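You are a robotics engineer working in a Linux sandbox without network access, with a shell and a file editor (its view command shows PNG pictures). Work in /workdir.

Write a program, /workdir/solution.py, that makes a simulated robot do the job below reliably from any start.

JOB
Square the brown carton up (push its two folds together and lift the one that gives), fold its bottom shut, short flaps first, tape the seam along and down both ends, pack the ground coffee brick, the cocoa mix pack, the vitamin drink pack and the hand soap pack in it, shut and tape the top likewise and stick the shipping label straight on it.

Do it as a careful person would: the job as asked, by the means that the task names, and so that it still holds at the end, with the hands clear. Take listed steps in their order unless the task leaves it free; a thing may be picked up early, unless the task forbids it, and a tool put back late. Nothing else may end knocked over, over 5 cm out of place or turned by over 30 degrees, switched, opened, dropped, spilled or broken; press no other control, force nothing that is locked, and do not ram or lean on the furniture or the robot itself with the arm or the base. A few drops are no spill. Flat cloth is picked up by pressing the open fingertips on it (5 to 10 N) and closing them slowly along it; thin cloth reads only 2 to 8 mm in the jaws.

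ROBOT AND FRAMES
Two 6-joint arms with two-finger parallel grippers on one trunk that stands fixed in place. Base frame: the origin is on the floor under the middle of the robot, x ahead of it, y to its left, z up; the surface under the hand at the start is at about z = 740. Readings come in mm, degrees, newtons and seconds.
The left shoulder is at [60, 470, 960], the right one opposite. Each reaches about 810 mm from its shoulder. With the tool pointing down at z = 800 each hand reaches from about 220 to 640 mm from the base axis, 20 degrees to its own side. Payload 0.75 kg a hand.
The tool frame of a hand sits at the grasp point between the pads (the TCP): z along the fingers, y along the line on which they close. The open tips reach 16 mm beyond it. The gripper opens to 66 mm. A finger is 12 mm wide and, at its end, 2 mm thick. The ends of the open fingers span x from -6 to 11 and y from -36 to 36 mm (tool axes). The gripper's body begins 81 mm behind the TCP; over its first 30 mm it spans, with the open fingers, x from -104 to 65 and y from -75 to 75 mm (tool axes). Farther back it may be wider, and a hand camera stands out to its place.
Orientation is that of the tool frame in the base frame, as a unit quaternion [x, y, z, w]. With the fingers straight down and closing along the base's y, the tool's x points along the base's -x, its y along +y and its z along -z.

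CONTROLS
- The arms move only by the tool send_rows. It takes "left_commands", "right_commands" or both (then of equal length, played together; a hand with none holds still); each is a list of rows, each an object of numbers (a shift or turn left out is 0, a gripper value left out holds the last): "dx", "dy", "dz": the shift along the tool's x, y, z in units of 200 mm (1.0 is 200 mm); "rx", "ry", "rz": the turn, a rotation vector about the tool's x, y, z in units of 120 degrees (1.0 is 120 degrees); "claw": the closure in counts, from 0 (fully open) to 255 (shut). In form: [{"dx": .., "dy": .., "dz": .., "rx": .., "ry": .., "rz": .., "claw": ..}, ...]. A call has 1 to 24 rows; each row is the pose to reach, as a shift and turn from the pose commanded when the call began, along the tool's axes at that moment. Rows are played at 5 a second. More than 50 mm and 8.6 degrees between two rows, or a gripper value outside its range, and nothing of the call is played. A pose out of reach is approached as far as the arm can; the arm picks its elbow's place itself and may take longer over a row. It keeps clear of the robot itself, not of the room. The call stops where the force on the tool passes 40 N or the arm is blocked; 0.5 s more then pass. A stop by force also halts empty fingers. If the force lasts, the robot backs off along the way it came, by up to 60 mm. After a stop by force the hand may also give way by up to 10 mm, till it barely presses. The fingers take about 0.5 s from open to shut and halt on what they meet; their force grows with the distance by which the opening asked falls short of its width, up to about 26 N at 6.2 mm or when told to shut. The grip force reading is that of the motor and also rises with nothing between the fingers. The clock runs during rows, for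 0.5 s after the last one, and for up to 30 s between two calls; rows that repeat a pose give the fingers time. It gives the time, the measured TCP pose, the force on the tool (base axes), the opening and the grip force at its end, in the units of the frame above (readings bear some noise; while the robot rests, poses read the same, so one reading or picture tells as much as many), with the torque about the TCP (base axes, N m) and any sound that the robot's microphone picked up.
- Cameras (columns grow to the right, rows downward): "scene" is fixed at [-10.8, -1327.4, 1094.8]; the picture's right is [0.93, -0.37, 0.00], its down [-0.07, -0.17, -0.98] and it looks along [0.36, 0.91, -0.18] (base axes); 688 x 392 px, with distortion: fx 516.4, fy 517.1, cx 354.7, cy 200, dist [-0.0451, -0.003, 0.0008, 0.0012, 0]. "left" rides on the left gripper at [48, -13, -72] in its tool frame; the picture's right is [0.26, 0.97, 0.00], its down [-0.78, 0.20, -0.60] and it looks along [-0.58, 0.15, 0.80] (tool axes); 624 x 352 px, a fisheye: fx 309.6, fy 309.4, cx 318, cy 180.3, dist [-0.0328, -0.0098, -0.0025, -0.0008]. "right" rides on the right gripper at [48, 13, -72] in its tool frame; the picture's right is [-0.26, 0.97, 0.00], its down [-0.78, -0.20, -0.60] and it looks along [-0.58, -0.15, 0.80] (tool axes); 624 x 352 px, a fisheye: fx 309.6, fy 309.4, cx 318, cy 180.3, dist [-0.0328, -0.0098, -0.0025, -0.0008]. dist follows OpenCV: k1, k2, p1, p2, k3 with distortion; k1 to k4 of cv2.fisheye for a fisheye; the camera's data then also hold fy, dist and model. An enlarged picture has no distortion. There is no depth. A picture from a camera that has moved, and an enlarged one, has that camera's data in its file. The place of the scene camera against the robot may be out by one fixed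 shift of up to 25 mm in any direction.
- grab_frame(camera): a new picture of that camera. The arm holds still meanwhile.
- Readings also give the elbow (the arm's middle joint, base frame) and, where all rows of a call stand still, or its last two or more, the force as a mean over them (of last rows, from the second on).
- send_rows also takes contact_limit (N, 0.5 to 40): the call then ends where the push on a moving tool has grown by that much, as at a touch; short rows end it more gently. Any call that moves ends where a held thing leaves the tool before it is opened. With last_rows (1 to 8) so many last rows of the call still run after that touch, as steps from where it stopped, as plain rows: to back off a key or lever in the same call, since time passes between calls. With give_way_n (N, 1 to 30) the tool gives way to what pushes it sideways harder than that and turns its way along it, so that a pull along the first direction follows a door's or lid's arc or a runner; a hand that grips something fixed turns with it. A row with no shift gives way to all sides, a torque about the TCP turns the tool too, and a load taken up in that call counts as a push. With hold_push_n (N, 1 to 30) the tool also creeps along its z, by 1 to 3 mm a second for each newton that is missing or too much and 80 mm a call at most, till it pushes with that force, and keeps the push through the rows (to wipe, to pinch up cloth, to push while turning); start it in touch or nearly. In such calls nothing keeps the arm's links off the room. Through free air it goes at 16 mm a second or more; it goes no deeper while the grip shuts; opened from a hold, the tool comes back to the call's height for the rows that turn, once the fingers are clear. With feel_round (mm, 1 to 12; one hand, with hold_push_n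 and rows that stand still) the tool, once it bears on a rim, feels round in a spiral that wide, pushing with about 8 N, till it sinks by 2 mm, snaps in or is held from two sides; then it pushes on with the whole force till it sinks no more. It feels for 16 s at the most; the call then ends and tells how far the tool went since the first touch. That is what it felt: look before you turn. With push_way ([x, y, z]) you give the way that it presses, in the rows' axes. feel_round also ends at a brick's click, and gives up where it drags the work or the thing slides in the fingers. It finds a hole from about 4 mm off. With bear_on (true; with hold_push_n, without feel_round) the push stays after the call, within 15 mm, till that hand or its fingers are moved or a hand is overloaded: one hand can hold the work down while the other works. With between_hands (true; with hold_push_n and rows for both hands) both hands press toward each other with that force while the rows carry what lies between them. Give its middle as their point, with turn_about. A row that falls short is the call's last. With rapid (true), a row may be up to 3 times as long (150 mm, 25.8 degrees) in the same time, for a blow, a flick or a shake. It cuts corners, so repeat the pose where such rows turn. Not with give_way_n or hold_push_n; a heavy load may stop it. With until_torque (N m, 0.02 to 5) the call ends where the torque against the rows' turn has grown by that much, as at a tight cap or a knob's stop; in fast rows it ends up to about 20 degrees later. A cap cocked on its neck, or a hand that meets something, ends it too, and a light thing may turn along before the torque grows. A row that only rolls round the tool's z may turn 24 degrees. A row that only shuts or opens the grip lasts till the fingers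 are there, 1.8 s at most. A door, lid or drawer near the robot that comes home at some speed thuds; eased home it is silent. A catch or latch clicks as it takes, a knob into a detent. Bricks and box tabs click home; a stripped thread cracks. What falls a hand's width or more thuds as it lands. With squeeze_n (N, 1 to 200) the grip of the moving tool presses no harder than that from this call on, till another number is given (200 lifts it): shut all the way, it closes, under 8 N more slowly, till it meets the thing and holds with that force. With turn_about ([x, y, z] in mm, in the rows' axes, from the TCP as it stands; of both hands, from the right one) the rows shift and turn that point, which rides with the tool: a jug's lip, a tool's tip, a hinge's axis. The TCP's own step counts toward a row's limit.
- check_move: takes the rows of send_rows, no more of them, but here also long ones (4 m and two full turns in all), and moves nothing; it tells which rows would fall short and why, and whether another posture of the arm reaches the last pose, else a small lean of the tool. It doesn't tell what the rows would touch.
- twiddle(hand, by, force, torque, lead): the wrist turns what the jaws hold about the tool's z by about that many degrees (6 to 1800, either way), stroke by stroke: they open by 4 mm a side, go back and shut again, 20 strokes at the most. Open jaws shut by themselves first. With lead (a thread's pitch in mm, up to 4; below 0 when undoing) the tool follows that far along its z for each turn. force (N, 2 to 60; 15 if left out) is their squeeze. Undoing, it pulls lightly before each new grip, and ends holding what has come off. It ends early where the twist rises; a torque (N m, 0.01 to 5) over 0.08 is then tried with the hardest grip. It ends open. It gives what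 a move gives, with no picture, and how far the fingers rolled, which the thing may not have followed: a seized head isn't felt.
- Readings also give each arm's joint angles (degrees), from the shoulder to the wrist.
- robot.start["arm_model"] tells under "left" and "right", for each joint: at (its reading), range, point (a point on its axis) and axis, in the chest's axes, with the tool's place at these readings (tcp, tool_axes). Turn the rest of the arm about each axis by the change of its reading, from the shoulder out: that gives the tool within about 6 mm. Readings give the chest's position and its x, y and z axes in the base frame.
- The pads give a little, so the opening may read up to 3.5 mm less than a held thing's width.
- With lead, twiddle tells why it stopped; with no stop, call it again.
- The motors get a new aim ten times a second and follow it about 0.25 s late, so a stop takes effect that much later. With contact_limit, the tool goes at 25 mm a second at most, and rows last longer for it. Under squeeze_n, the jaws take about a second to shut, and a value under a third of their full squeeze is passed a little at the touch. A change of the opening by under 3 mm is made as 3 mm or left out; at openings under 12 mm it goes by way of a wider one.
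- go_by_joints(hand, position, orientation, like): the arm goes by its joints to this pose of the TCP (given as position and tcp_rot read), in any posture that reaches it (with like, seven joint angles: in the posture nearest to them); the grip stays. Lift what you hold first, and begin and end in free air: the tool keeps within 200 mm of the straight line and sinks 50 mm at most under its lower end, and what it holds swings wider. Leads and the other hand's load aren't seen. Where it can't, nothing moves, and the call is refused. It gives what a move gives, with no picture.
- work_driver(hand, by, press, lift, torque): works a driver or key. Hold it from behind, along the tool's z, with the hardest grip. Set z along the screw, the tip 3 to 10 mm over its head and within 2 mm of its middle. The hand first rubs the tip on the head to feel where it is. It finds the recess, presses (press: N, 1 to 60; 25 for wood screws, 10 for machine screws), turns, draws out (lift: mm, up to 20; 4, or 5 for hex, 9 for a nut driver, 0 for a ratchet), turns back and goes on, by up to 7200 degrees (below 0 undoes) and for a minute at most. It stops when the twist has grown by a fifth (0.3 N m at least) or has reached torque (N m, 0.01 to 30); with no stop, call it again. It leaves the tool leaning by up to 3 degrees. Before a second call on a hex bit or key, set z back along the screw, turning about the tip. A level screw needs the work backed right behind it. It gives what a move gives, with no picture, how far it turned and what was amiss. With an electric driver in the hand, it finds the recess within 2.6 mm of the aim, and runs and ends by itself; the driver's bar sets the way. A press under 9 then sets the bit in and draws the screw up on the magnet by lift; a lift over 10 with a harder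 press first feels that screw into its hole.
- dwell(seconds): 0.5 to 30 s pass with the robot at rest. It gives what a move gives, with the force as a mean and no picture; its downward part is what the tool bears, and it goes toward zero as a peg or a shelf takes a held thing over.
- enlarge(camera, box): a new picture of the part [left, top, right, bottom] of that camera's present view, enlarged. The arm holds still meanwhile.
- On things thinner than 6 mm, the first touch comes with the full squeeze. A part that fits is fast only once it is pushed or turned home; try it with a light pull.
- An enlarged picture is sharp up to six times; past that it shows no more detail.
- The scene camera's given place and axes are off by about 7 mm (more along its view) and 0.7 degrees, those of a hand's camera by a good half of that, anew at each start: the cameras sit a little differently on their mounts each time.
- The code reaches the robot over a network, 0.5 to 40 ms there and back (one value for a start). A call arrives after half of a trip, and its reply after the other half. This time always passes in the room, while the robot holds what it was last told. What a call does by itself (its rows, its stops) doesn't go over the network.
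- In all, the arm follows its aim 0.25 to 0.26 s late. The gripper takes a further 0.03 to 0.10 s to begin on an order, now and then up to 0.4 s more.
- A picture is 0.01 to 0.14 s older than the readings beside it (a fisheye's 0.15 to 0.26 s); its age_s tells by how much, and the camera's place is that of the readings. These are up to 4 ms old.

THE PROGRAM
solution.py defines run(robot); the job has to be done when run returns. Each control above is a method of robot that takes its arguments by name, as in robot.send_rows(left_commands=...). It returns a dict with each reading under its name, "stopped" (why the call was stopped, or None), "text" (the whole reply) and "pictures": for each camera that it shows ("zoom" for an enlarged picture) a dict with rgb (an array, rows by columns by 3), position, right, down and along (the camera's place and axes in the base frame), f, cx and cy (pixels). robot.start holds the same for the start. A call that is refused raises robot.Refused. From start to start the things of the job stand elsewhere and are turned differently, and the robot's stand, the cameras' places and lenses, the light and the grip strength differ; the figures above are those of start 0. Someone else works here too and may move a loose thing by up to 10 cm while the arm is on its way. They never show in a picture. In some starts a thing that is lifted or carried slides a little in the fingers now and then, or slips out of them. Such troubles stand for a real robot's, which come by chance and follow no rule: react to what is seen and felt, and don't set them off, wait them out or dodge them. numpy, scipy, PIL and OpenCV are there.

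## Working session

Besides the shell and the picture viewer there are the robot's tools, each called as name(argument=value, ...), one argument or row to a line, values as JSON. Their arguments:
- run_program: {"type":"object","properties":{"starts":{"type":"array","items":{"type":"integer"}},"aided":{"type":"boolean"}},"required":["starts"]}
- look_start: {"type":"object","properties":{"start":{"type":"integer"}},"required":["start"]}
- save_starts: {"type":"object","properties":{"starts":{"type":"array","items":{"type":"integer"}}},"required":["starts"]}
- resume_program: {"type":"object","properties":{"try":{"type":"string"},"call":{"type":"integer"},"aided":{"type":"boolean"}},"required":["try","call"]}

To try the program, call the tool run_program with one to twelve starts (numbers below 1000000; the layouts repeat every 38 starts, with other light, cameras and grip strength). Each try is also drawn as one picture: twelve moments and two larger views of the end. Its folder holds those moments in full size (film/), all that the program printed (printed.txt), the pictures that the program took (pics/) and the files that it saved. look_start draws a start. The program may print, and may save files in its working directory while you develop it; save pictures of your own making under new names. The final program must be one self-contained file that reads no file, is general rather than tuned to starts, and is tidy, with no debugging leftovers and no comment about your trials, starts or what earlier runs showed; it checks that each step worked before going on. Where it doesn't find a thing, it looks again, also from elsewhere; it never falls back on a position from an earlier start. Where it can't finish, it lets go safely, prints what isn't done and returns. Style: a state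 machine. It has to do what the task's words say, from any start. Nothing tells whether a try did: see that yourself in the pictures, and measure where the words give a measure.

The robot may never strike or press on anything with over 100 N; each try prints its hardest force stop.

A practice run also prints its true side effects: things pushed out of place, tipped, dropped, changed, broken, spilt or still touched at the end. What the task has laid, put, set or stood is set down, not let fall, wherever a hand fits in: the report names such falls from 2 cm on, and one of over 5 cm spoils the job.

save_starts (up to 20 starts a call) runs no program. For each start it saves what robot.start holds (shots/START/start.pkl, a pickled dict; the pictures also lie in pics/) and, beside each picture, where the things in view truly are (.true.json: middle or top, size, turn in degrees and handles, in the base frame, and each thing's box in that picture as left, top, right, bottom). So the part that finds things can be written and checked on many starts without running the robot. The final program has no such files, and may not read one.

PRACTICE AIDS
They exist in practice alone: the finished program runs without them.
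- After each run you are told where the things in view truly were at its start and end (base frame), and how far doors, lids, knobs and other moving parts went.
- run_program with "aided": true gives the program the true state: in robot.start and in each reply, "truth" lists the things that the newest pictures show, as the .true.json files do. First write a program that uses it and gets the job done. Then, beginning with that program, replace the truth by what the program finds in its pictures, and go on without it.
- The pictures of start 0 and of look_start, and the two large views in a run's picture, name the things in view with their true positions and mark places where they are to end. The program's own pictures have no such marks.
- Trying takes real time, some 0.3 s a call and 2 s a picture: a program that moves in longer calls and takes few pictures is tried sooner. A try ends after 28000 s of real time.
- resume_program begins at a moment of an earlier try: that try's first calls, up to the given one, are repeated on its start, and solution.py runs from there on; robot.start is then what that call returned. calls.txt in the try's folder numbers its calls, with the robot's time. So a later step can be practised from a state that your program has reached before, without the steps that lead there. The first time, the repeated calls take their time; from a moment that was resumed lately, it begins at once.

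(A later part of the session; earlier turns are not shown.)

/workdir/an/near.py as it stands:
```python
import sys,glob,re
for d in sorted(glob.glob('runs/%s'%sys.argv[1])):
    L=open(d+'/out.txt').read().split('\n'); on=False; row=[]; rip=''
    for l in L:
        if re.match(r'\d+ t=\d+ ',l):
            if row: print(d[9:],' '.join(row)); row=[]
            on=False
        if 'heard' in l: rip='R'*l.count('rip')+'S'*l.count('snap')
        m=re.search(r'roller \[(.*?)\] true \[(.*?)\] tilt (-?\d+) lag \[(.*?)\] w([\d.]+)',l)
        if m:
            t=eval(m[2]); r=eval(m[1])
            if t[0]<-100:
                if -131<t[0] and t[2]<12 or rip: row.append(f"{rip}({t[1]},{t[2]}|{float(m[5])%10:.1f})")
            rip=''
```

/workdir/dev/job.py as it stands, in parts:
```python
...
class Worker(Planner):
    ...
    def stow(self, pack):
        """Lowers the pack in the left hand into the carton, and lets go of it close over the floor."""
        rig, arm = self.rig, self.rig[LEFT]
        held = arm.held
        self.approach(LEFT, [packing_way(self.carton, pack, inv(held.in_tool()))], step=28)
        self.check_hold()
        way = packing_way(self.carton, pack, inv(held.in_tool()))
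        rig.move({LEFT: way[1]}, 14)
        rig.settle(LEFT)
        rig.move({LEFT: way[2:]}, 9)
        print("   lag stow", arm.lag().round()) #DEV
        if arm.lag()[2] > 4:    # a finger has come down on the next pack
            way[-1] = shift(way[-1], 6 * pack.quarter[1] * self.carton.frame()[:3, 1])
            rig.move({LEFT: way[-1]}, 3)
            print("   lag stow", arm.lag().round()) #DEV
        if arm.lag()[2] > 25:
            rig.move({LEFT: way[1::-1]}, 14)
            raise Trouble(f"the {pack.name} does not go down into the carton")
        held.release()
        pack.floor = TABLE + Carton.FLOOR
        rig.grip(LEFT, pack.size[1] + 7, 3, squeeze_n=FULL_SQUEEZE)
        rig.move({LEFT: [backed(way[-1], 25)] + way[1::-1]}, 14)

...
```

run_program(
  starts=[83,84,85,86,87,88,89,90],
  aided=true,
)

```text
start 83: the program ran to its end; ended at 1369 s after 772 calls; force stops 0; side effects: none; picture: runs/130_start83/film.png
truly, at the start (base frame, mm): brown carton middle [384.0, -113.0, 742.0], turned -75.0 degrees; ground coffee brick middle [351.0, 131.0, 760.0], turned -41.0 degrees; brown carton inside top [341.0, -125.0, 818.0], turned -75.0 degrees; cocoa mix pack middle [363.0, 275.0, 758.0], turned -157.0 degrees; vitamin drink pack middle [485.0, 156.0, 755.0], turned 175.0 degrees; hand soap pack middle [556.0, 236.0, 755.0], turned 24.0 degrees; shipping label middle [651.0, 111.0, 815.0], turned -103.0 degrees; brown carton left wall middle [375.0, -80.0, 748.0], turned to 2.0 degrees (shut 90.0, open 0.0); brown carton left bottom flap middle [293.0, -102.0, 748.0], turned to 0.0 degrees (shut 90.0, open 0.0); brown carton front bottom flap middle [299.0, -136.0, 742.0], turned to 0.0 degrees (shut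 90.0, open 0.0); brown carton left top flap middle [457.0, -58.0, 748.0], turned to 0.0 degrees (shut 90.0, open 0.0); brown carton front top flap middle [470.0, -90.0, 742.0], turned to 0.0 degrees (shut 90.0, open 0.0); brown carton back wall middle [423.0, -258.0, 751.0], turned to 178.0 degrees (shut 90.0, open 0.0); brown carton back bottom flap middle [337.0, -281.0, 751.0], turned to 0.0 degrees (shut 90.0, open 0.0); label feeder middle [677.0, 105.0, 777.0], turned -103.0 degrees; brown carton back top flap middle [509.0, -235.0, 751.0], turned to 0.0 degrees (shut 90.0, open 0.0)
truly, at the end (base frame, mm): brown carton middle [405.0, 11.0, 792.0], turned -17.0 degrees; shipping label middle [400.0, -26.0, 845.0], turned -107.0 degrees; red tape gun middle [487.0, -517.0, 769.0], turned 4.0 degrees; brown carton back top flap middle [377.0, -101.0, 843.0], turned to 89.9 degrees (shut 90.0, open 0.0); brown carton back wall middle [366.0, -137.0, 792.0], turned to 92.3 degrees (shut 90.0, open 0.0); brown carton right top flap middle [456.0, -86.0, 839.0], turned to 90.0 degrees (shut 90.0, open 0.0); brown carton right wall middle [492.0, -96.0, 792.0], turned to 87.7 degrees (shut 90.0, open 0.0); brown carton front top flap middle [394.0, -25.0, 843.0], turned to 90.3 degrees (shut 90.0, open 0.0); brown carton back bottom flap middle [377.0, -101.0, 742.0], turned to 90.0 degrees (shut 90.0, open 0.0)
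truly, parts that move: brown carton left wall turns from 90 (shut) to 0 (open) degrees: 2 at the start, 2 to 135 on the way, 87.7 at the end; brown carton left bottom flap turns from 90 (shut) to 0 (open) degrees: 0 at the start, 0 to 128 on the way, 89.7 at the end; brown carton front bottom flap turns from 90 (shut) to 0 (open) degrees: 0 at the start, -53.8 to 90.3 on the way, 90 at the end; brown carton left top flap turns from 90 (shut) to 0 (open) degrees: 0 at the start, 0 to 132.8 on the way, 90 at the end; brown carton front top flap turns from 90 (shut) to 0 (open) degrees: 0 at the start, -58.7 to 90.3 on the way, 90.3 at the end; brown carton back wall turns from 90 (shut) to 0 (open) degrees: 178 at the start, 45 to 178 on the way, 92.3 at the end; brown carton back bottom flap turns from 90 (shut) to 0 (open) degrees: 0 at the start, -54.3 to 90.6 on the way, 90 at the end; brown carton back top flap turns from 90 (shut) to 0 (open) degrees: 0 at the start, -58.7 to 90.5 on the way, 89.9 at the end

start 84: the program ran to its end; ended at 1779 s after 1016 calls; force stops 0; side effects: none; picture: runs/130_start84/film.png
truly, at the start (base frame, mm): ground coffee brick middle [313.0, 79.0, 760.0], turned -5.0 degrees; brown carton inside top [438.0, -108.0, 818.0], turned -116.0 degrees; cocoa mix pack middle [305.0, 197.0, 758.0], turned 96.0 degrees; vitamin drink pack middle [424.0, 95.0, 755.0], turned -67.0 degrees; hand soap pack middle [556.0, 200.0, 755.0], turned -63.0 degrees; shipping label middle [582.0, 77.0, 815.0], turned -92.0 degrees; brown carton back bottom flap middle [332.0, -222.0, 751.0], turned to 0.0 degrees (shut 90.0, open 0.0); brown carton back wall middle [411.0, -262.0, 751.0], turned to 178.0 degrees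 (shut 90.0, open 0.0); brown carton right bottom flap middle [319.0, -256.0, 744.0], turned to -0.0 degrees (shut 90.0, open 0.0); brown carton front bottom flap middle [398.0, -88.0, 742.0], turned to 0.0 degrees (shut 90.0, open 0.0); brown carton right wall middle [395.0, -294.0, 744.0], turned to 2.0 degrees (shut 90.0, open 0.0); brown carton left bottom flap middle [418.0, -59.0, 748.0], turned to 0.0 degrees (shut 90.0, open 0.0); brown carton left wall middle [494.0, -96.0, 748.0], turned to 2.0 degrees (shut 90.0, open 0.0); brown carton back top flap middle [491.0, -302.0, 751.0], turned to 0.0 degrees (shut 90.0, open 0.0); brown carton right top flap middle [472.0, -331.0, 744.0], turned to -0.0 degrees (shut 90.0, open 0.0); brown carton front top flap middle [557.0, -167.0, 742.0], turned to 0.0 degrees (shut 90.0, open 0.0)
truly, at the end (base frame, mm): brown carton middle [402.0, -13.0, 792.0], turned -16.0 degrees; brown carton inside top [381.0, -87.0, 748.0], turned -16.0 degrees; shipping label middle [400.0, -51.0, 845.0], turned -105.0 degrees; red tape gun middle [450.0, -554.0, 769.0], turned 31.0 degrees; brown carton back top flap middle [377.0, -126.0, 843.0], turned to 89.9 degrees (shut 90.0, open 0.0); brown carton back wall middle [366.0, -163.0, 792.0], turned to 92.4 degrees (shut 90.0, open 0.0); brown carton right top flap middle [455.0, -109.0, 839.0], turned to 90.0 degrees (shut 90.0, open 0.0); brown carton right wall middle [492.0, -118.0, 792.0], turned to 87.6 degrees (shut 90.0, open 0.0); brown carton front top flap middle [391.0, -50.0, 843.0], turned to 90.3 degrees (shut 90.0, open 0.0); brown carton back bottom flap middle [377.0, -126.0, 742.0], turned to 90.0 degrees (shut 90.0, open 0.0); carton leaflet middle [786.0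, -313.0, 873.0], turned -73.0 degrees
truly, parts that move: brown carton back bottom flap turns from 90 (shut) to 0 (open) degrees: 0 at the start, -53.5 to 90.7 on the way, 90 at the end; brown carton back wall turns from 90 (shut) to 0 (open) degrees: 178 at the start, 45 to 178 on the way, 92.4 at the end; brown carton right bottom flap turns from 90 (shut) to 0 (open) degrees: -0 at the start, -0 to 129.4 on the way, 89.7 at the end; brown carton front bottom flap turns from 90 (shut) to 0 (open) degrees: 0 at the start, -54.1 to 90.3 on the way, 90 at the end; brown carton right wall turns from 90 (shut) to 0 (open) degrees: 2 at the start, 2 to 135 on the way, 87.6 at the end; brown carton left bottom flap turns from 90 (shut) to 0 (open) degrees: 0 at the start, 0 to 138.8 on the way, 89.7 at the end; brown carton left wall turns from 90 (shut) to 0 (open) degrees: 2 at the start, 2 to 135 on the way, 87.6 at the end; brown carton back top flap turns from 90 (shut) to 0 (open) degrees: 0 at the start, -63.8 to 90.5 on the way, 89.9 at the end

start 85: the program ran to its end; ended at 1424 s after 814 calls; force stops 0; side effects: none; picture: runs/130_start85/film.png
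truly, at the start (base frame, mm): brown carton middle [468.0, -40.0, 742.0], turned -77.0 degrees; ground coffee brick middle [324.0, 148.0, 760.0], turned -87.0 degrees; brown carton inside top [425.0, -50.0, 818.0], turned -77.0 degrees; cocoa mix pack middle [317.0, 331.0, 758.0], turned 101.0 degrees; vitamin drink pack middle [435.0, 164.0, 755.0], turned -99.0 degrees; hand soap pack middle [412.0, 307.0, 755.0], turned -136.0 degrees; shipping label middle [552.0, 179.0, 815.0], turned -72.0 degrees; brown carton left bottom flap middle [378.0, -24.0, 748.0], turned to 0.0 degrees (shut 90.0, open 0.0); brown carton front bottom flap middle [382.0, -60.0, 742.0], turned to 0.0 degrees (shut 90.0, open 0.0); brown carton left wall middle [460.0, -6.0, 748.0], turned to 2.0 degrees (shut 90.0, open 0.0); brown carton back bottom flap middle [415.0, -206.0, 751.0], turned to 0.0 degrees (shut 90.0, open 0.0); brown carton left top flap middle [543.0, 13.0, 748.0], turned to 0.0 degrees (shut 90.0, open 0.0); brown carton back wall middle [501.0, -186.0, 751.0], turned to 178.0 degrees (shut 90.0, open 0.0); brown carton front top flap middle [555.0, -20.0, 742.0], turned to 0.0 degrees (shut 90.0, open 0.0); brown carton right bottom flap middle [426.0, -239.0, 744.0], turned to -0.0 degrees (shut 90.0, open 0.0); brown carton right wall middle [509.0, -221.0, 744.0], turned to 2.0 degrees (shut 90.0, open 0.0)
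truly, at the end (base frame, mm): brown carton middle [384.0, 4.0, 792.0], turned -11.0 degrees; brown carton inside top [370.0, -71.0, 748.0], turned -11.0 degrees; shipping label middle [385.0, -33.0, 845.0], turned -100.0 degrees; red tape gun middle [458.0, -417.0, 769.0], turned 21.0 degrees; brown carton back top flap middle [368.0, -110.0, 843.0], turned to 89.9 degrees (shut 90.0, open 0.0); brown carton back wall middle [361.0, -148.0, 792.0], turned to 92.4 degrees (shut 90.0, open 0.0); brown carton right top flap middle [445.0, -87.0, 839.0], turned to 90.0 degrees (shut 90.0, open 0.0); label feeder middle [576.0, 187.0, 777.0], turned -72.0 degrees; brown carton right wall middle [482.0, -93.0, 792.0], turned to 87.6 degrees (shut 90.0, open 0.0); brown carton left top flap middle [300.0, -57.0, 839.0], turned to 90.0 degrees (shut 90.0, open 0.0); brown carton front top flap middle [377.0, -34.0, 843.0], turned to 90.3 degrees (shut 90.0, open 0.0); brown carton back bottom flap middle [368.0, -110.0, 742.0], turned to 90.0 degrees (shut 90.0, open 0.0)
truly, parts that move: brown carton left bottom flap turns from 90 (shut) to 0 (open) degrees: 0 at the start, 0 to 132.7 on the way, 89.7 at the end; brown carton front bottom flap turns from 90 (shut) to 0 (open) degrees: 0 at the start, -56.6 to 90.4 on the way, 90 at the end; brown carton left wall turns from 90 (shut) to 0 (open) degrees: 2 at the start, 2 to 135 on the way, 87.6 at the end; brown carton back bottom flap turns from 90 (shut) to 0 (open) degrees: 0 at the start, -55.8 to 90.8 on the way, 90 at the end; brown carton left top flap turns from 90 (shut) to 0 (open) degrees: 0 at the start, 0 to 130.3 on the way, 90 at the end; brown carton back wall turns from 90 (shut) to 0 (open) degrees: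 178 at the start, 45 to 178 on the way, 92.4 at the end; brown carton front top flap turns from 90 (shut) to 0 (open) degrees: 0 at the start, -72.5 to 90.3 on the way, 90.3 at the end; brown carton right bottom flap turns from 90 (shut) to 0 (open) degrees: -0 at the start, -0 to 138.4 on the way, 89.7 at the end

start 86: the program ran to its end; ended at 1427 s after 824 calls; force stops 0; side effects: none; picture: runs/130_start86/film.png
truly, at the start (base frame, mm): ground coffee brick middle [343.0, -39.0, 760.0], turned 64.0 degrees; brown carton inside top [456.0, -205.0, 818.0], turned -92.0 degrees; cocoa mix pack middle [369.0, 133.0, 758.0], turned -84.0 degrees; vitamin drink pack middle [469.0, 3.0, 755.0], turned 89.0 degrees; hand soap pack middle [564.0, 131.0, 755.0], turned 123.0 degrees; shipping label middle [563.0, -12.0, 815.0], turned -85.0 degrees; brown carton left bottom flap middle [417.0, -169.0, 748.0], turned to 0.0 degrees (shut 90.0, open 0.0); brown carton front bottom flap middle [412.0, -204.0, 742.0], turned to 0.0 degrees (shut 90.0, open 0.0); brown carton back bottom flap middle [407.0, -354.0, 751.0], turned to 0.0 degrees (shut 90.0, open 0.0); brown carton left wall middle [502.0, -172.0, 748.0], turned to 2.0 degrees (shut 90.0, open 0.0); brown carton right bottom flap middle [410.0, -389.0, 744.0], turned to -0.0 degrees (shut 90.0, open 0.0); brown carton back wall middle [496.0, -357.0, 751.0], turned to 178.0 degrees (shut 90.0, open 0.0); brown carton right wall middle [495.0, -392.0, 744.0], turned to 2.0 degrees (shut 90.0, open 0.0); brown carton left top flap middle [587.0, -175.0, 748.0], turned to 0.0 degrees (shut 90.0, open 0.0); brown carton front top flap middle [590.0, -210.0, 742.0], turned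 to 0.0 degrees (shut 90.0, open 0.0); brown carton back top flap middle [585.0, -360.0, 751.0], turned to 0.0 degrees (shut 90.0, open 0.0)
truly, at the end (base frame, mm): brown carton middle [390.0, -87.0, 792.0], turned -18.0 degrees; shipping label middle [383.0, -124.0, 845.0], turned -107.0 degrees; brown carton back top flap middle [361.0, -199.0, 843.0], turned to 89.8 degrees (shut 90.0, open 0.0); brown carton right top flap middle [440.0, -185.0, 839.0], turned to 90.0 degrees (shut 90.0, open 0.0); brown carton back wall middle [349.0, -235.0, 792.0], turned to 92.4 degrees (shut 90.0, open 0.0); brown carton right wall middle [476.0, -195.0, 792.0], turned to 87.6 degrees (shut 90.0, open 0.0); brown carton front top flap middle [379.0, -123.0, 843.0], turned to 90.3 degrees (shut 90.0, open 0.0); red tape gun middle [453.0, -586.0, 769.0], turned 29.0 degrees; brown carton left top flap middle [300.0, -137.0, 839.0], turned to 90.0 degrees (shut 90.0, open 0.0); brown carton back bottom flap middle [361.0, -199.0, 742.0], turned to 90.0 degrees (shut 90.0, open 0.0); brown carton left wall middle [263.0, -127.0, 792.0], turned to 87.6 degrees (shut 90.0, open 0.0); brown carton front bottom flap middle [379.0, -123.0, 742.0], turned to 90.0 degrees (shut 90.0, open 0.0); carton leaflet middle [810.0, -384.0, 873.0], turned -104.0 degrees
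truly, parts that move: brown carton left bottom flap turns from 90 (shut) to 0 (open) degrees: 0 at the start, 0 to 136.8 on the way, 89.7 at the end; brown carton front bottom flap turns from 90 (shut) to 0 (open) degrees: 0 at the start, -54.8 to 90.3 on the way, 90 at the end; brown carton back bottom flap turns from 90 (shut) to 0 (open) degrees: 0 at the start, -56.1 to 90.7 on the way, 90 at the end; brown carton left wall turns from 90 (shut) to 0 (open) degrees: 2 at the start, 2 to 135 on the way, 87.6 at the end; brown carton right bottom flap turns from 90 (shut) to 0 (open) degrees: -0 at the start, -0 to 137.1 on the way, 89.7 at the end; brown carton back wall turns from 90 (shut) to 0 (open) degrees: 178 at the start, 45 to 178 on the way, 92.4 at the end; brown carton right wall turns from 90 (shut) to 0 (open) degrees: 2 at the start, 2 to 135 on the way, 87.6 at the end; brown carton left top flap turns from 90 (shut) to 0 (open) degrees: 0 at the start, 0 to 129.6 on the way, 90 at the end

start 87: the program ran to its end; ended at 1385 s after 809 calls; force stops 0; side effects: none; picture: runs/130_start87/film.png
truly, at the start (base frame, mm): brown carton middle [358.0, -165.0, 742.0], turned -88.0 degrees; ground coffee brick middle [326.0, 97.0, 760.0], turned -12.0 degrees; brown carton inside top [313.0, -166.0, 818.0], turned -88.0 degrees; cocoa mix pack middle [373.0, 266.0, 758.0], turned -152.0 degrees; vitamin drink pack middle [445.0, 105.0, 755.0], turned -93.0 degrees; hand soap pack middle [567.0, 220.0, 755.0], turned -121.0 degrees; shipping label middle [526.0, 96.0, 815.0], turned -90.0 degrees; label feeder middle [552.0, 97.0, 777.0], turned -90.0 degrees; brown carton left wall middle [356.0, -130.0, 748.0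], turned to 2.0 degrees (shut 90.0, open 0.0); brown carton left bottom flap middle [271.0, -133.0, 748.0], turned to 0.0 degrees (shut 90.0, open 0.0); brown carton front bottom flap middle [269.0, -168.0, 742.0], turned to 0.0 degrees (shut 90.0, open 0.0); brown carton left top flap middle [441.0, -127.0, 748.0], turned to 0.0 degrees (shut 90.0, open 0.0); brown carton front top flap middle [446.0, -162.0, 742.0], turned to 0.0 degrees (shut 90.0, open 0.0); brown carton back wall middle [363.0, -315.0, 751.0], turned to 178.0 degrees (shut 90.0, open 0.0); brown carton back bottom flap middle [274.0, -318.0, 751.0], turned to 0.0 degrees (shut 90.0, open 0.0); brown carton back top flap middle [451.0, -312.0, 751.0], turned to 0.0 degrees (shut 90.0, open 0.0)
truly, at the end (base frame, mm): brown carton middle [393.0, -11.0, 792.0], turned -11.0 degrees; shipping label middle [393.0, -50.0, 845.0], turned -101.0 degrees; red tape gun middle [453.0, -536.0, 769.0], turned -28.0 degrees; brown carton back top flap middle [377.0, -126.0, 843.0], turned to 90.0 degrees (shut 90.0, open 0.0); brown carton back wall middle [369.0, -163.0, 792.0], turned to 92.4 degrees (shut 90.0, open 0.0); brown carton right top flap middle [453.0, -103.0, 839.0], turned to 90.0 degrees (shut 90.0, open 0.0); brown carton right wall middle [491.0, -109.0, 792.0], turned to 87.6 degrees (shut 90.0, open 0.0); brown carton left top flap middle [309.0, -72.0, 839.0], turned to 90.0 degrees (shut 90.0, open 0.0); brown carton front top flap middle [385.0, -49.0, 843.0], turned to 90.3 degrees (shut 90.0, open 0.0); brown carton back bottom flap middle [377.0, -126.0, 742.0], turned to 90.0 degrees (shut 90.0, open 0.0); label feeder middle [552.0, 97.0, 777.0], turned -90.0 degrees
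truly, parts that move: brown carton left wall turns from 90 (shut) to 0 (open) degrees: 2 at the start, 2 to 135 on the way, 87.6 at the end; brown carton left bottom flap turns from 90 (shut) to 0 (open) degrees: 0 at the start, 0 to 128.2 on the way, 89.7 at the end; brown carton front bottom flap turns from 90 (shut) to 0 (open) degrees: 0 at the start, -50.4 to 90.3 on the way, 90 at the end; brown carton left top flap turns from 90 (shut) to 0 (open) degrees: 0 at the start, 0 to 132.8 on the way, 90 at the end; brown carton front top flap turns from 90 (shut) to 0 (open) degrees: 0 at the start, -68.5 to 90.3 on the way, 90.3 at the end; brown carton back wall turns from 90 (shut) to 0 (open) degrees: 178 at the start, 45 to 178 on the way, 92.4 at the end; brown carton back bottom flap turns from 90 (shut) to 0 (open) degrees: 0 at the start, -50.4 to 90.7 on the way, 90 at the end; brown carton back top flap turns from 90 (shut) to 0 (open) degrees: 0 at the start, -68.7 to 90.6 on the way, 90 at the end

start 88: the program ran to its end; ended at 1373 s after 781 calls; force stops 0; side effects: none; picture: runs/130_start88/film.png
truly, at the start (base frame, mm): brown carton middle [470.0, -85.0, 742.0], turned -90.0 degrees; ground coffee brick middle [385.0, 110.0, 760.0], turned 0.0 degrees; brown carton inside top [425.0, -85.0, 818.0], turned -90.0 degrees; cocoa mix pack middle [438.0, 194.0, 758.0], turned 169.0 degrees; vitamin drink pack middle [494.0, 92.0, 755.0], turned -73.0 degrees; hand soap pack middle [433.0, 276.0, 755.0], turned 1.0 degrees; shipping label middle [595.0, 150.0, 815.0], turned -90.0 degrees; brown carton left bottom flap middle [385.0, -50.0, 748.0], turned to 0.0 degrees (shut 90.0, open 0.0); brown carton front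 bottom flap middle [381.0, -85.0, 742.0], turned to 0.0 degrees (shut 90.0, open 0.0); label feeder middle [621.0, 150.0, 777.0], turned -90.0 degrees; brown carton back bottom flap middle [381.0, -235.0, 751.0], turned to 0.0 degrees (shut 90.0, open 0.0); brown carton left wall middle [470.0, -50.0, 748.0], turned to 2.0 degrees (shut 90.0, open 0.0); brown carton right bottom flap middle [385.0, -270.0, 744.0], turned to -0.0 degrees (shut 90.0, open 0.0); brown carton left top flap middle [555.0, -50.0, 748.0], turned to 0.0 degrees (shut 90.0, open 0.0); brown carton back wall middle [470.0, -235.0, 751.0], turned to 178.0 degrees (shut 90.0, open 0.0); brown carton right wall middle [470.0, -270.0, 744.0], turned to 2.0 degrees (shut 90.0, open 0.0)
truly, at the end (base frame, mm): brown carton middle [399.0, 17.0, 792.0], turned -14.0 degrees; brown carton inside top [379.0, -57.0, 748.0], turned -14.0 degrees; shipping label middle [396.0, -19.0, 845.0], turned -104.0 degrees; red tape gun middle [484.0, -470.0, 769.0], turned 18.0 degrees; brown carton back top flap middle [376.0, -96.0, 843.0], turned to 89.9 degrees (shut 90.0, open 0.0); brown carton back wall middle [366.0, -133.0, 792.0], turned to 92.4 degrees (shut 90.0, open 0.0); brown carton right top flap middle [453.0, -78.0, 839.0], turned to 90.0 degrees (shut 90.0, open 0.0); brown carton right wall middle [491.0, -86.0, 792.0], turned to 87.6 degrees (shut 90.0, open 0.0); label feeder middle [621.0, 150.0, 777.0], turned -90.0 degrees; brown carton left top flap middle [311.0, -38.0, 839.0], turned to 90.0 degrees (shut 90.0, open 0.0); brown carton front top flap middle [389.0, -20.0, 843.0], turned to 90.3 degrees (shut 90.0, open 0.0); brown carton back bottom flap middle [376.0, -96.0, 742.0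], turned to 90.0 degrees (shut 90.0, open 0.0)
truly, parts that move: brown carton left bottom flap turns from 90 (shut) to 0 (open) degrees: 0 at the start, 0 to 129.8 on the way, 89.7 at the end; brown carton front bottom flap turns from 90 (shut) to 0 (open) degrees: 0 at the start, -54.8 to 90.3 on the way, 90 at the end; brown carton back bottom flap turns from 90 (shut) to 0 (open) degrees: 0 at the start, -54.7 to 90.7 on the way, 90 at the end; brown carton left wall turns from 90 (shut) to 0 (open) degrees: 2 at the start, 2 to 135 on the way, 87.6 at the end; brown carton right bottom flap turns from 90 (shut) to 0 (open) degrees: -0 at the start, -0 to 137.8 on the way, 89.7 at the end; brown carton left top flap turns from 90 (shut) to 0 (open) degrees: 0 at the start, 0 to 125.6 on the way, 90 at the end; brown carton back wall turns from 90 (shut) to 0 (open) degrees: 178 at the start, 45 to 178 on the way, 92.4 at the end; brown carton right wall turns from 90 (shut) to 0 (open) degrees: 2 at the start, 2 to 135 on the way, 87.6 at the end

start 89: the program ran to its end; ended at 1388 s after 802 calls; force stops 0; side effects: none; picture: runs/130_start89/film.png
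truly, at the start (base frame, mm): ground coffee brick middle [338.0, 23.0, 760.0], turned 2.0 degrees; brown carton inside top [398.0, -244.0, 818.0], turned 23.0 degrees; cocoa mix pack middle [322.0, 152.0, 758.0], turned -155.0 degrees; vitamin drink pack middle [494.0, 144.0, 755.0], turned 96.0 degrees; hand soap pack middle [437.0, 304.0, 755.0], turned -178.0 degrees; shipping label middle [603.0, 86.0, 815.0], turned -110.0 degrees; brown carton left top flap middle [315.0, -138.0, 748.0], turned to 0.0 degrees (shut 90.0, open 0.0); brown carton front top flap middle [346.0, -121.0, 742.0], turned to 0.0 degrees (shut 90.0, open 0.0); brown carton left wall middle [348.0, -217.0, 748.0], turned to 2.0 degrees (shut 90.0, open 0.0); brown carton left bottom flap middle [381.0, -295.0, 748.0], turned to 0.0 degrees (shut 90.0, open 0.0); brown carton back top flap middle [484.0, -63.0, 751.0], turned to 0.0 degrees (shut 90.0, open 0.0); brown carton front bottom flap middle [415.0, -285.0, 742.0], turned to 0.0 degrees (shut 90.0, open 0.0); brown carton back wall middle [518.0, -144.0, 751.0], turned to 178.0 degrees (shut 90.0, open 0.0); brown carton right top flap middle [518.0, -53.0, 744.0], turned to -0.0 degrees (shut 90.0, open 0.0)
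truly, at the end (base frame, mm): brown carton middle [396.0, 6.0, 792.0], turned -16.0 degrees; brown carton inside top [375.0, -67.0, 748.0], turned -16.0 degrees; shipping label middle [393.0, -31.0, 845.0], turned -106.0 degrees; red tape gun middle [530.0, -484.0, 769.0], turned 11.0 degrees; brown carton back top flap middle [370.0, -106.0, 843.0], turned to 89.9 degrees (shut 90.0, open 0.0); brown carton back wall middle [360.0, -143.0, 792.0], turned to 92.4 degrees (shut 90.0, open 0.0); brown carton right top flap middle [448.0, -90.0, 839.0], turned to 90.0 degrees (shut 90.0, open 0.0); brown carton right wall middle [486.0, -99.0, 792.0], turned to 87.6 degrees (shut 90.0, open 0.0); brown carton front top flap middle [386.0, -30.0, 843.0], turned to 90.3 degrees (shut 90.0, open 0.0); brown carton left top flap middle [307.0, -47.0, 839.0], turned to 90.0 degrees (shut 90.0, open 0.0); brown carton back bottom flap middle [370.0, -106.0, 742.0], turned to 90.0 degrees (shut 90.0, open 0.0)
truly, parts that move: brown carton left top flap turns from 90 (shut) to 0 (open) degrees: 0 at the start, 0 to 127 on the way, 90 at the end; brown carton front top flap turns from 90 (shut) to 0 (open) degrees: 0 at the start, -71.9 to 90.3 on the way, 90.3 at the end; brown carton left wall turns from 90 (shut) to 0 (open) degrees: 2 at the start, 2 to 135 on the way, 87.6 at the end; brown carton left bottom flap turns from 90 (shut) to 0 (open) degrees: 0 at the start, 0 to 134.5 on the way, 89.7 at the end; brown carton back top flap turns from 90 (shut) to 0 (open) degrees: 0 at the start, -72.9 to 90.4 on the way, 89.9 at the end; brown carton front bottom flap turns from 90 (shut) to 0 (open) degrees: 0 at the start, -54.2 to 90.3 on the way, 90 at the end;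 brown carton back wall turns from 90 (shut) to 0 (open) degrees: 178 at the start, 45 to 178 on the way, 92.4 at the end; brown carton right top flap turns from 90 (shut) to 0 (open) degrees: -0 at the start, -0.2 to 127.6 on the way, 90 at the end

start 90: the program ran to its end; ended at 1319 s after 760 calls; force stops 0; side effects: none; picture: runs/130_start90/film.png
truly, at the start (base frame, mm): brown carton middle [338.0, -68.0, 742.0], turned -85.0 degrees; ground coffee brick middle [367.0, 167.0, 760.0], turned -177.0 degrees; brown carton inside top [294.0, -72.0, 818.0], turned -85.0 degrees; cocoa mix pack middle [313.0, 273.0, 758.0], turned 100.0 degrees; vitamin drink pack middle [449.0, 264.0, 755.0], turned -8.0 degrees; hand soap pack middle [510.0, 396.0, 755.0], turned -66.0 degrees; shipping label middle [575.0, 182.0, 815.0], turned -101.0 degrees; brown carton left bottom flap middle [250.0, -41.0, 748.0], turned to 0.0 degrees (shut 90.0, open 0.0); brown carton left wall middle [335.0, -33.0, 748.0], turned to 2.0 degrees (shut 90.0, open 0.0); brown carton front bottom flap middle [250.0, -76.0, 742.0], turned to 0.0 degrees (shut 90.0, open 0.0); brown carton left top flap middle [419.0, -25.0, 748.0], turned to 0.0 degrees (shut 90.0, open 0.0); brown carton front top flap middle [426.0, -60.0, 742.0], turned to 0.0 degrees (shut 90.0, open 0.0); brown carton back bottom flap middle [263.0, -225.0, 751.0], turned to 0.0 degrees (shut 90.0, open 0.0); brown carton back wall middle [352.0, -217.0, 751.0], turned to 178.0 degrees (shut 90.0, open 0.0); brown carton back top flap middle [440.0, -209.0, 751.0], turned to 0.0 degrees (shut 90.0, open 0.0); brown carton right bottom flap middle [271.0, -260.0, 744.0], turned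 to -0.0 degrees (shut 90.0, open 0.0)
truly, at the end (base frame, mm): brown carton middle [389.0, 9.0, 792.0], turned -16.0 degrees; brown carton inside top [368.0, -65.0, 748.0], turned -16.0 degrees; shipping label middle [385.0, -28.0, 845.0], turned -105.0 degrees; red tape gun middle [484.0, -458.0, 769.0], turned 19.0 degrees; brown carton back top flap middle [364.0, -103.0, 843.0], turned to 89.8 degrees (shut 90.0, open 0.0); brown carton back wall middle [353.0, -140.0, 792.0], turned to 92.4 degrees (shut 90.0, open 0.0); brown carton right top flap middle [442.0, -87.0, 839.0], turned to 90.0 degrees (shut 90.0, open 0.0); brown carton right wall middle [479.0, -96.0, 792.0], turned to 87.6 degrees (shut 90.0, open 0.0); label feeder middle [600.0, 177.0, 777.0], turned -101.0 degrees; brown carton front top flap middle [379.0, -28.0, 843.0], turned to 90.3 degrees (shut 90.0, open 0.0); brown carton back bottom flap middle [364.0, -103.0, 742.0], turned to 90.0 degrees (shut 90.0, open 0.0)
truly, parts that move: brown carton left bottom flap turns from 90 (shut) to 0 (open) degrees: 0 at the start, 0 to 132.3 on the way, 89.7 at the end; brown carton left wall turns from 90 (shut) to 0 (open) degrees: 2 at the start, 2 to 135 on the way, 87.6 at the end; brown carton front bottom flap turns from 90 (shut) to 0 (open) degrees: 0 at the start, -67.1 to 90.3 on the way, 90 at the end; brown carton left top flap turns from 90 (shut) to 0 (open) degrees: 0 at the start, 0 to 130.2 on the way, 90 at the end; brown carton front top flap turns from 90 (shut) to 0 (open) degrees: 0 at the start, -66.9 to 90.3 on the way, 90.3 at the end; brown carton back bottom flap turns from 90 (shut) to 0 (open) degrees: 0 at the start, -67 to 90.7 on the way, 90 at the end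; brown carton back wall turns from 90 (shut) to 0 (open) degrees: 178 at the start, 45 to 178 on the way, 92.4 at the end; brown carton back top flap turns from 90 (shut) to 0 (open) degrees: 0 at the start, -68 to 90.4 on the way, 89.8 at the end
```

```bash
cd /workdir; python3 an/sum.py 130; python3 an/near.py '130_*' | cut -c1-220; grep -h "lag stow" runs/130_*/out.txt | tr -d '\n' | sed 's/lag stow//g; s/  */ /g'
```

```text
== 130_start83 calls 749 t 1334 make_room4 slide_car3 square_up1 fold_shor6 tape_seam2 turn_over1 fetch_pac4 clear_way1
  [749 t=1334 PRESS_LABEL]
  The job is done.
== 130_start84 calls 993 t 1744 make_room4 slide_car3 square_up1 fold_shor6 tape_seam4 turn_over1 fetch_pac4 clear_way2
  [344 t=612 CHECK_TAPE]
  The tape has a gap at the near end
  [462 t=812 CHECK_TAPE]
  The tape has a gap at the near end
  [993 t=1744 PRESS_LABEL]
  The job is done.
== 130_start85 calls 791 t 1388 make_room3 slide_car4 square_up1 fold_shor6 tape_seam2 turn_over1 fetch_pac4 clear_way2
  [791 t=1388 PRESS_LABEL]
  The job is done.
== 130_start86 calls 801 t 1392 make_room6 recover1 slide_car3 square_up1 fold_shor6 tape_seam2 turn_over1 fetch_pac4 clear_way2
  [76 t=140 MAKE_ROOM]
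  ! 91 stopped in row 12 (left hand): the held thing left the tool; the commanded pose is now the measured one
  MAKE_ROOM: stopped in row 12 (left hand): the held thing left the tool; the commanded pose is now the measured one
  [348 t=612 PUT_GUN_BACK]
  slide 16 -7
  [801 t=1392 PRESS_LABEL]
  The job is done.
== 130_start87 calls 786 t 1351 make_room4 slide_car2 square_up1 fold_shor6 tape_seam2 turn_over1 fetch_pac4 clear_way3
  [96 t=164 SLIDE_CARTON]
  99 see carton BAD 3/67 by [-2,2,2,0,0,0,0,0] err[57,-89,-70]
  [710 t=1234 CLEAR_WAY]
  721 see label  BAD 27/60 by [-1,-5,5] err[-1,-6,0]
  [730 t=1263 CLEAR_WAY]
  740 see label  BAD 25/60 by [-2,-4,5] err[-2,-6,0]
  [750 t=1289 CLEAR_WAY]
  760 see label  BAD 25/60 by [-2,-5,5] err[-2,-6,0]
  [786 t=1351 PRESS_LABEL]
  The job is done.
== 130_start88 calls 758 t 1338 make_room5 slide_car3 square_up1 fold_shor6 tape_seam2 turn_over1 fetch_pac4 clear_way1
  [758 t=1338 PRESS_LABEL]
  The job is done.
== 130_start89 calls 779 t 1354 make_room4 slide_car5 square_up1 fold_shor6 tape_seam2 turn_over1 fetch_pac4 clear_way1
  [779 t=1354 PRESS_LABEL]
  The job is done.
== 130_start90 calls 737 t 1284 make_room2 slide_car2 square_up1 fold_shor6 tape_seam2 turn_over1 fetch_pac5 clear_way1
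  [61 t=116 SLIDE_CARTON]
  64 see carton BAD 4/83 by [2,-7,-1,0,0,0,0,0] err[67,-83,-71]
  [431 t=769 FETCH_PACK]
  434 see vitami BAD 0/46 by [0,0,0] err[23,-72,0]
  [737 t=1284 PRESS_LABEL]
  The job is done.
start83 RRR(5,9|1.8) R(-2,-8|2.6) (0,-18|2.9) R(-1,-54|2.9) RR(0,-15|2.9) R(-4,-56|2.9) S(1,-51|2.9)
start83 R(0,9|1.8) R(-2,-8|2.2) (1,-19|2.9) RRS(-4,-55|2.9) RRS(-6,-16|2.9) RRS(-7,-57|2.9) S(-4,-51|2.9)
start84 RRR(5,10|1.9) (2,8|1.9) R(11,6|1.9) (11,4|2.0) R(1,-11|1.7) (17,9|1.9) (24,7|2.8) R(12,83|1.9)
start84 RRRR(1,10|1.9) R(7,6|1.9) (6,5|2.2) RS(-1,86|1.9)
start84 RRR(-1,8|1.9) (-1,8|1.9) R(1,-2|2.0) RR(-1,-44|2.2) RR(-2,-7|2.4) RR(-2,-45|2.4) S(-1,-47|2.4)
start84 RR(-2,10|1.9) (2,5|1.9) R(3,-14|3.0) RRS(3,-54|2.8) RRS(1,-14|3.2) RRS(1,-55|3.2) S(0,-51|3.2)
start85 RRRR(2,9|1.8) R(-1,-8|2.1) (4,-17|2.9) R(2,-54|2.9) R(0,-14|2.9) R(3,-57|2.9) S(2,-52|2.9)
start85 RR(-1,6|1.8) R(-1,-8|2.1) (5,-17|2.7) RRS(0,-54|2.7) RRS(1,-15|2.9) RRS(0,-56|2.9) S(3,-53|2.9)
start86 RRRR(2,10|1.9) (-1,-12|3.2) R(0,-26|4.0) R(-3,-65|4.1) R(-3,-21|4.3) R(-5,-66|4.3) S(-1,-54|4.3)
start86 RRR(-4,6|1.9) R(-5,-6|2.6) (-2,-18|3.4) (-2,-56|3.6) (-3,-8|3.9) R(0,-47|3.9) RR(-1,-7|4.1) RS(-1,-33|4.5)
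start87 RRR(4,12|1.8) (3,5|1.8) (3,5|2.0) R(0,-15|2.9) R(-3,-53|3.1) R(-4,-13|3.1) RR(-4,-54|3.1) S(-2,-50|3.1)
start87 RRR(2,8|1.8) (6,5|2.0) R(7,-19|3.1) RRS(7,-54|2.9) RRS(7,-16|3.1) RRRS(6,-56|3.1) S(9,-52|3.1)
start88 RRRR(6,9|1.8) (5,5|1.8) R(6,-15|2.6) R(2,-51|2.6) RR(3,-11|2.6) R(1,-51|2.6) S(1,-52|2.6)
start88 RRRR(-4,7|1.8) (0,5|1.8) R(1,-18|2.2) RRS(-5,-54|2.6) RRS(-7,-18|3.0) RRS(-10,-59|3.0) S(-5,-53|3.0)
start89 RRRR(-4,10|1.8) (-4,3|1.8) R(-3,-13|2.8) R(-4,-53|2.8) R(-4,-14|2.8) RR(-5,-54|3.1) S(-4,-50|3.1)
start89 R(0,9|1.8) (4,5|1.8) R(8,-10|2.4) RR(7,-48|2.4) RR(6,-10|2.4) RR(5,-50|2.8) RSS(7,-51|2.8)
start90 RRRR(-3,8|1.8) R(-3,1|2.0) (-7,-15|2.4) R(-7,-53|2.7) R(-8,-16|3.1) R(-7,-57|3.1) S(-3,-51|3.1)
start90 RR(1,9|1.8) R(6,4|1.8) R(3,-15|2.7) RRS(-1,-51|2.7) RRS(-2,-14|2.9) R(-3,-53|3.1) S(-4,-52|3.1)
 [-1. -0. -1.] [ 0. -1. 2.] [ 1. -1. 2.] [-2. 1. 0.] [1. 0. 1.] [-1. -1. -1.] [-1. 1. 0.] [-3. 3. -1.] [ 1. -0. 3.] [-0. -1. 2.] [-4. 2. 0.] [-0. 1. 3.] [ 3. 2. -1.] [-2. -1. 0.] [-1. 1. -0.] [ 1. -1. -0.] [ 1. 1. -0.] [-0. 0. -1.] [-2. 2. 0.] [ 1. -0. -0.] [-1. -0. -2.] [-1. -0. -1.] [ 0. -1. 1.] [ 2. -0. 2.] [ 1. 1. -1.] [-0. -1. 1.] [ 0. -2. 5.] [ 1. -2. 4.] [ 2. -0. 2.] [0. 1. 1.] [ 0. -0. -0.] [-1. -0. 0.] [-0. 1. 1.]
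```

```bash
cd /workdir; awk '/TAPE_SEAM/{n++} n==1||n==2' runs/130_start84/out.txt | grep -v ' l\[' | sed -n '1,140p' | sed 's/roll .* box/box/' | grep -v "heard: rip$" | cut -c1-110 | awk 'NR<6 || (NR>17 && NR<52) || (NR>72 && NR<108)'
```

```text
265 t=468 TAPE_SEAM
   refit [0.3 0.2]
  268 roller [150,-122,113] true [134,-129,121] tilt 134 lag [90,-282,-27] w21.9 box [5,0,0,66]
  269 roller [115,-16,201] true [118,-38,199] tilt 69 lag [-58,-55,164] w21.9 box [5,0,0,66]
  270 roller [135,2,40] true [137,-21,41] tilt 80 lag [-2,0,8] w21.9 box [5,0,0,66]
  286 roller [101,-4,-45] true [125,3,-53] tilt 86 lag [4,-3,2] w23.8 box [5,0,0,66]
  287 roller [100,-3,-9] true [126,-2,-18] tilt 86 lag [5,-2,-1] w23.8 box [5,0,0,66]
  288 roller [112,6,34] true [115,14,29] tilt 84 lag [-2,5,-1] w21.9 box [5,0,0,66]
  289 roller [103,2,33] true [106,12,28] tilt 83 lag [1,2,-3] w21.9 box [5,0,0,66]
  290 roller [106,1,35] true [109,10,30] tilt 82 lag [0,1,-1] w21.9 box [5,0,0,66]
   aim -6.0
  293 roller [104,1,38] true [107,2,33] tilt 82 lag [-1,0,2] w21.9 box [5,0,0,66]
   aim 0.0
  296 roller [90,0,29] true [93,4,24] tilt 82 lag [0,1,-1] w21.9 box [5,0,0,66]
  297 roller [90,-1,22] true [94,4,17] tilt 82 lag [0,1,-2] w21.9 box [5,0,0,66]
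  298 roller [91,1,18] true [94,3,13] tilt 82 lag [0,1,0] w21.9 box [5,0,0,66]
  299 roller [91,3,18] true [95,3,13] tilt 81 lag [-1,1,6] w21.9 box [5,0,0,66]
  300 roller [74,-2,13] true [77,2,13] tilt 81 lag [0,-1,3] w21.9 box [5,0,0,66]
  301 roller [99,1,13] true [102,2,12] tilt 82 lag [-2,0,3] w21.9 box [5,0,0,66]
  302 roller [68,-1,13] true [69,2,13] tilt 82 lag [0,-1,3] w21.9 box [5,0,0,66]
   ! 307 heard: rip, rip, rip
  307 roller [-119,-1,8] true [-117,5,10] tilt 70 lag [-2,-1,-1] w21.9 box [6,-2,0,66]
  308 roller [-132,-1,6] true [-130,2,8] tilt 67 lag [-1,0,-2] w21.9 box [6,-2,0,66]
  309 roller [-139,2,0] true [-139,7,4] tilt 42 lag [0,0,5] w21.9 box [6,-2,0,66]
  310 roller [-105,1,10] true [-103,4,14] tilt 37 lag [6,1,6] w21.9 box [6,-2,0,66]
  311 roller [-136,2,1] true [-135,8,4] tilt 40 lag [0,1,4] w21.9 box [6,-2,0,66]
  312 roller [-138,1,-5] true [-137,13,0] tilt 27 lag [-1,0,5] w21.9 box [6,-2,0,66]
  313 roller [-117,4,4] true [-121,11,6] tilt 26 lag [-4,0,9] w21.9 box [9,-1,1,66]
  314 roller [-117,16,-5] true [-120,11,4] tilt 19 lag [-11,5,23] w22.0 box [10,-1,1,66]
  315 roller [-95,-4,14] true [-101,-3,17] tilt 25 lag [10,0,2] w21.9 box [11,-1,2,66]
  316 roller [-84,2,1] true [-87,1,13] tilt 18 lag [7,2,14] w22.2 box [11,-1,2,66]
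  317 roller [-87,-4,23] true [-92,-4,28] tilt 24 lag [11,0,4] w21.9 box [11,-1,2,66]
  318 roller [-82,0,2] true [-82,3,13] tilt 18 lag [10,1,15] w22.2 box [11,0,2,66]
  319 roller [-126,5,-17] true [-130,1,-11] tilt 25 lag [-3,1,11] w21.7 box [12,0,2,66]
  320 roller [-123,0,6] true [-127,17,9] tilt 27 lag [0,1,2] w21.9 box [11,0,2,66]
  321 roller [-88,-5,15] true [-91,10,18] tilt 24 lag [10,-1,3] w21.9 box [11,0,2,66]
  322 roller [-83,2,1] true [-82,16,14] tilt 17 lag [8,2,14] w22.4 box [11,0,2,66]
  323 roller [-88,-4,22] true [-91,17,25] tilt 24 lag [11,0,3] w21.9 box [11,0,2,66]
  324 roller [-83,0,1] true [-81,18,14] tilt 17 lag [8,1,13] w22.2 box [11,0,2,66]
   slide 0 0
387 t=675 TAPE_SEAM
   refit [4.6 4.2]
  390 roller [143,-124,117] true [122,-132,127] tilt 136 lag [77,-289,-27] w21.9 box [6,1,-1,66]
  391 roller [115,-23,193] true [118,-50,190] tilt 71 lag [-51,-58,157] w21.9 box [6,1,-1,66]
  392 roller [136,6,41] true [139,-22,41] tilt 79 lag [-2,3,9] w21.9 box [6,1,-1,66]
   slide -1 4
  395 roller [133,5,36] true [135,-25,35] tilt 80 lag [-2,3,4] w21.9 box [6,1,-1,66]
  396 roller [135,-1,29] true [136,-28,28] tilt 81 lag [1,0,-3] w21.9 box [6,1,-1,66]
  397 roller [136,-1,28] true [138,-31,27] tilt 80 lag [1,0,-4] w21.9 box [6,1,-1,66]
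  398 roller [134,0,30] true [137,-27,29] tilt 80 lag [0,0,-2] w21.9 box [6,1,-1,66]
   aim 29.0
  401 roller [136,0,32] true [139,-2,27] tilt 80 lag [1,1,0] w21.9 box [6,1,-1,66]
   aim 1.0
  404 roller [147,1,-43] true [147,4,-48] tilt 85 lag [1,-1,5] w21.9 box [6,1,-1,66]
  405 roller [144,-1,-50] true [145,1,-54] tilt 86 lag [0,-1,-2] w21.9 box [6,1,-1,66]
  406 roller [100,-2,-48] true [126,-1,-58] tilt 85 lag [1,-2,2] w23.9 box [6,1,-1,66]
  407 roller [97,-1,-10] true [125,-3,-20] tilt 86 lag [2,-1,-1] w24.1 box [6,1,-1,66]
  408 roller [97,-2,-46] true [126,-8,-57] tilt 85 lag [2,-2,0] w24.1 box [6,1,-1,66]
  409 roller [96,-2,-11] true [127,-6,-21] tilt 85 lag [2,-1,-3] w24.1 box [6,1,-1,66]
  410 roller [113,5,34] true [116,9,27] tilt 83 lag [-2,4,-1] w21.9 box [6,1,-1,66]
  411 roller [103,1,33] true [107,5,26] tilt 83 lag [1,2,-3] w21.9 box [6,1,-1,66]
  412 roller [104,-1,36] true [106,4,29] tilt 82 lag [-1,0,0] w21.9 box [6,1,-1,66]
   aim -4.0
  415 roller [90,0,30] true [92,1,24] tilt 82 lag [0,0,0] w21.9 box [6,1,-1,66]
  416 roller [89,-1,22] true [94,1,15] tilt 82 lag [0,0,-2] w21.9 box [6,1,-1,66]
  417 roller [90,2,20] true [92,1,13] tilt 82 lag [-1,0,2] w21.9 box [6,1,-1,66]
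  418 roller [91,3,19] true [92,1,13] tilt 82 lag [-1,0,8] w21.9 box [6,1,-1,66]
  419 roller [74,-1,13] true [75,0,13] tilt 81 lag [0,-2,3] w21.9 box [6,1,-1,66]
  420 roller [100,-1,13] true [102,-3,12] tilt 82 lag [-2,-1,3] w21.9 box [6,1,-1,66]
  421 roller [69,-2,13] true [70,0,13] tilt 81 lag [0,-2,3] w21.9 box [6,1,-1,66]
   ! 426 heard: rip, rip, rip, rip
  426 roller [-119,-1,7] true [-119,1,10] tilt 70 lag [-2,-1,-1] w21.9 box [6,0,-1,66]
  427 roller [-133,0,6] true [-133,1,9] tilt 68 lag [-2,-1,-2] w21.9 box [6,0,-1,66]
  428 roller [-141,1,-2] true [-140,1,3] tilt 42 lag [-1,-1,3] w21.9 box [6,0,-1,66]
```

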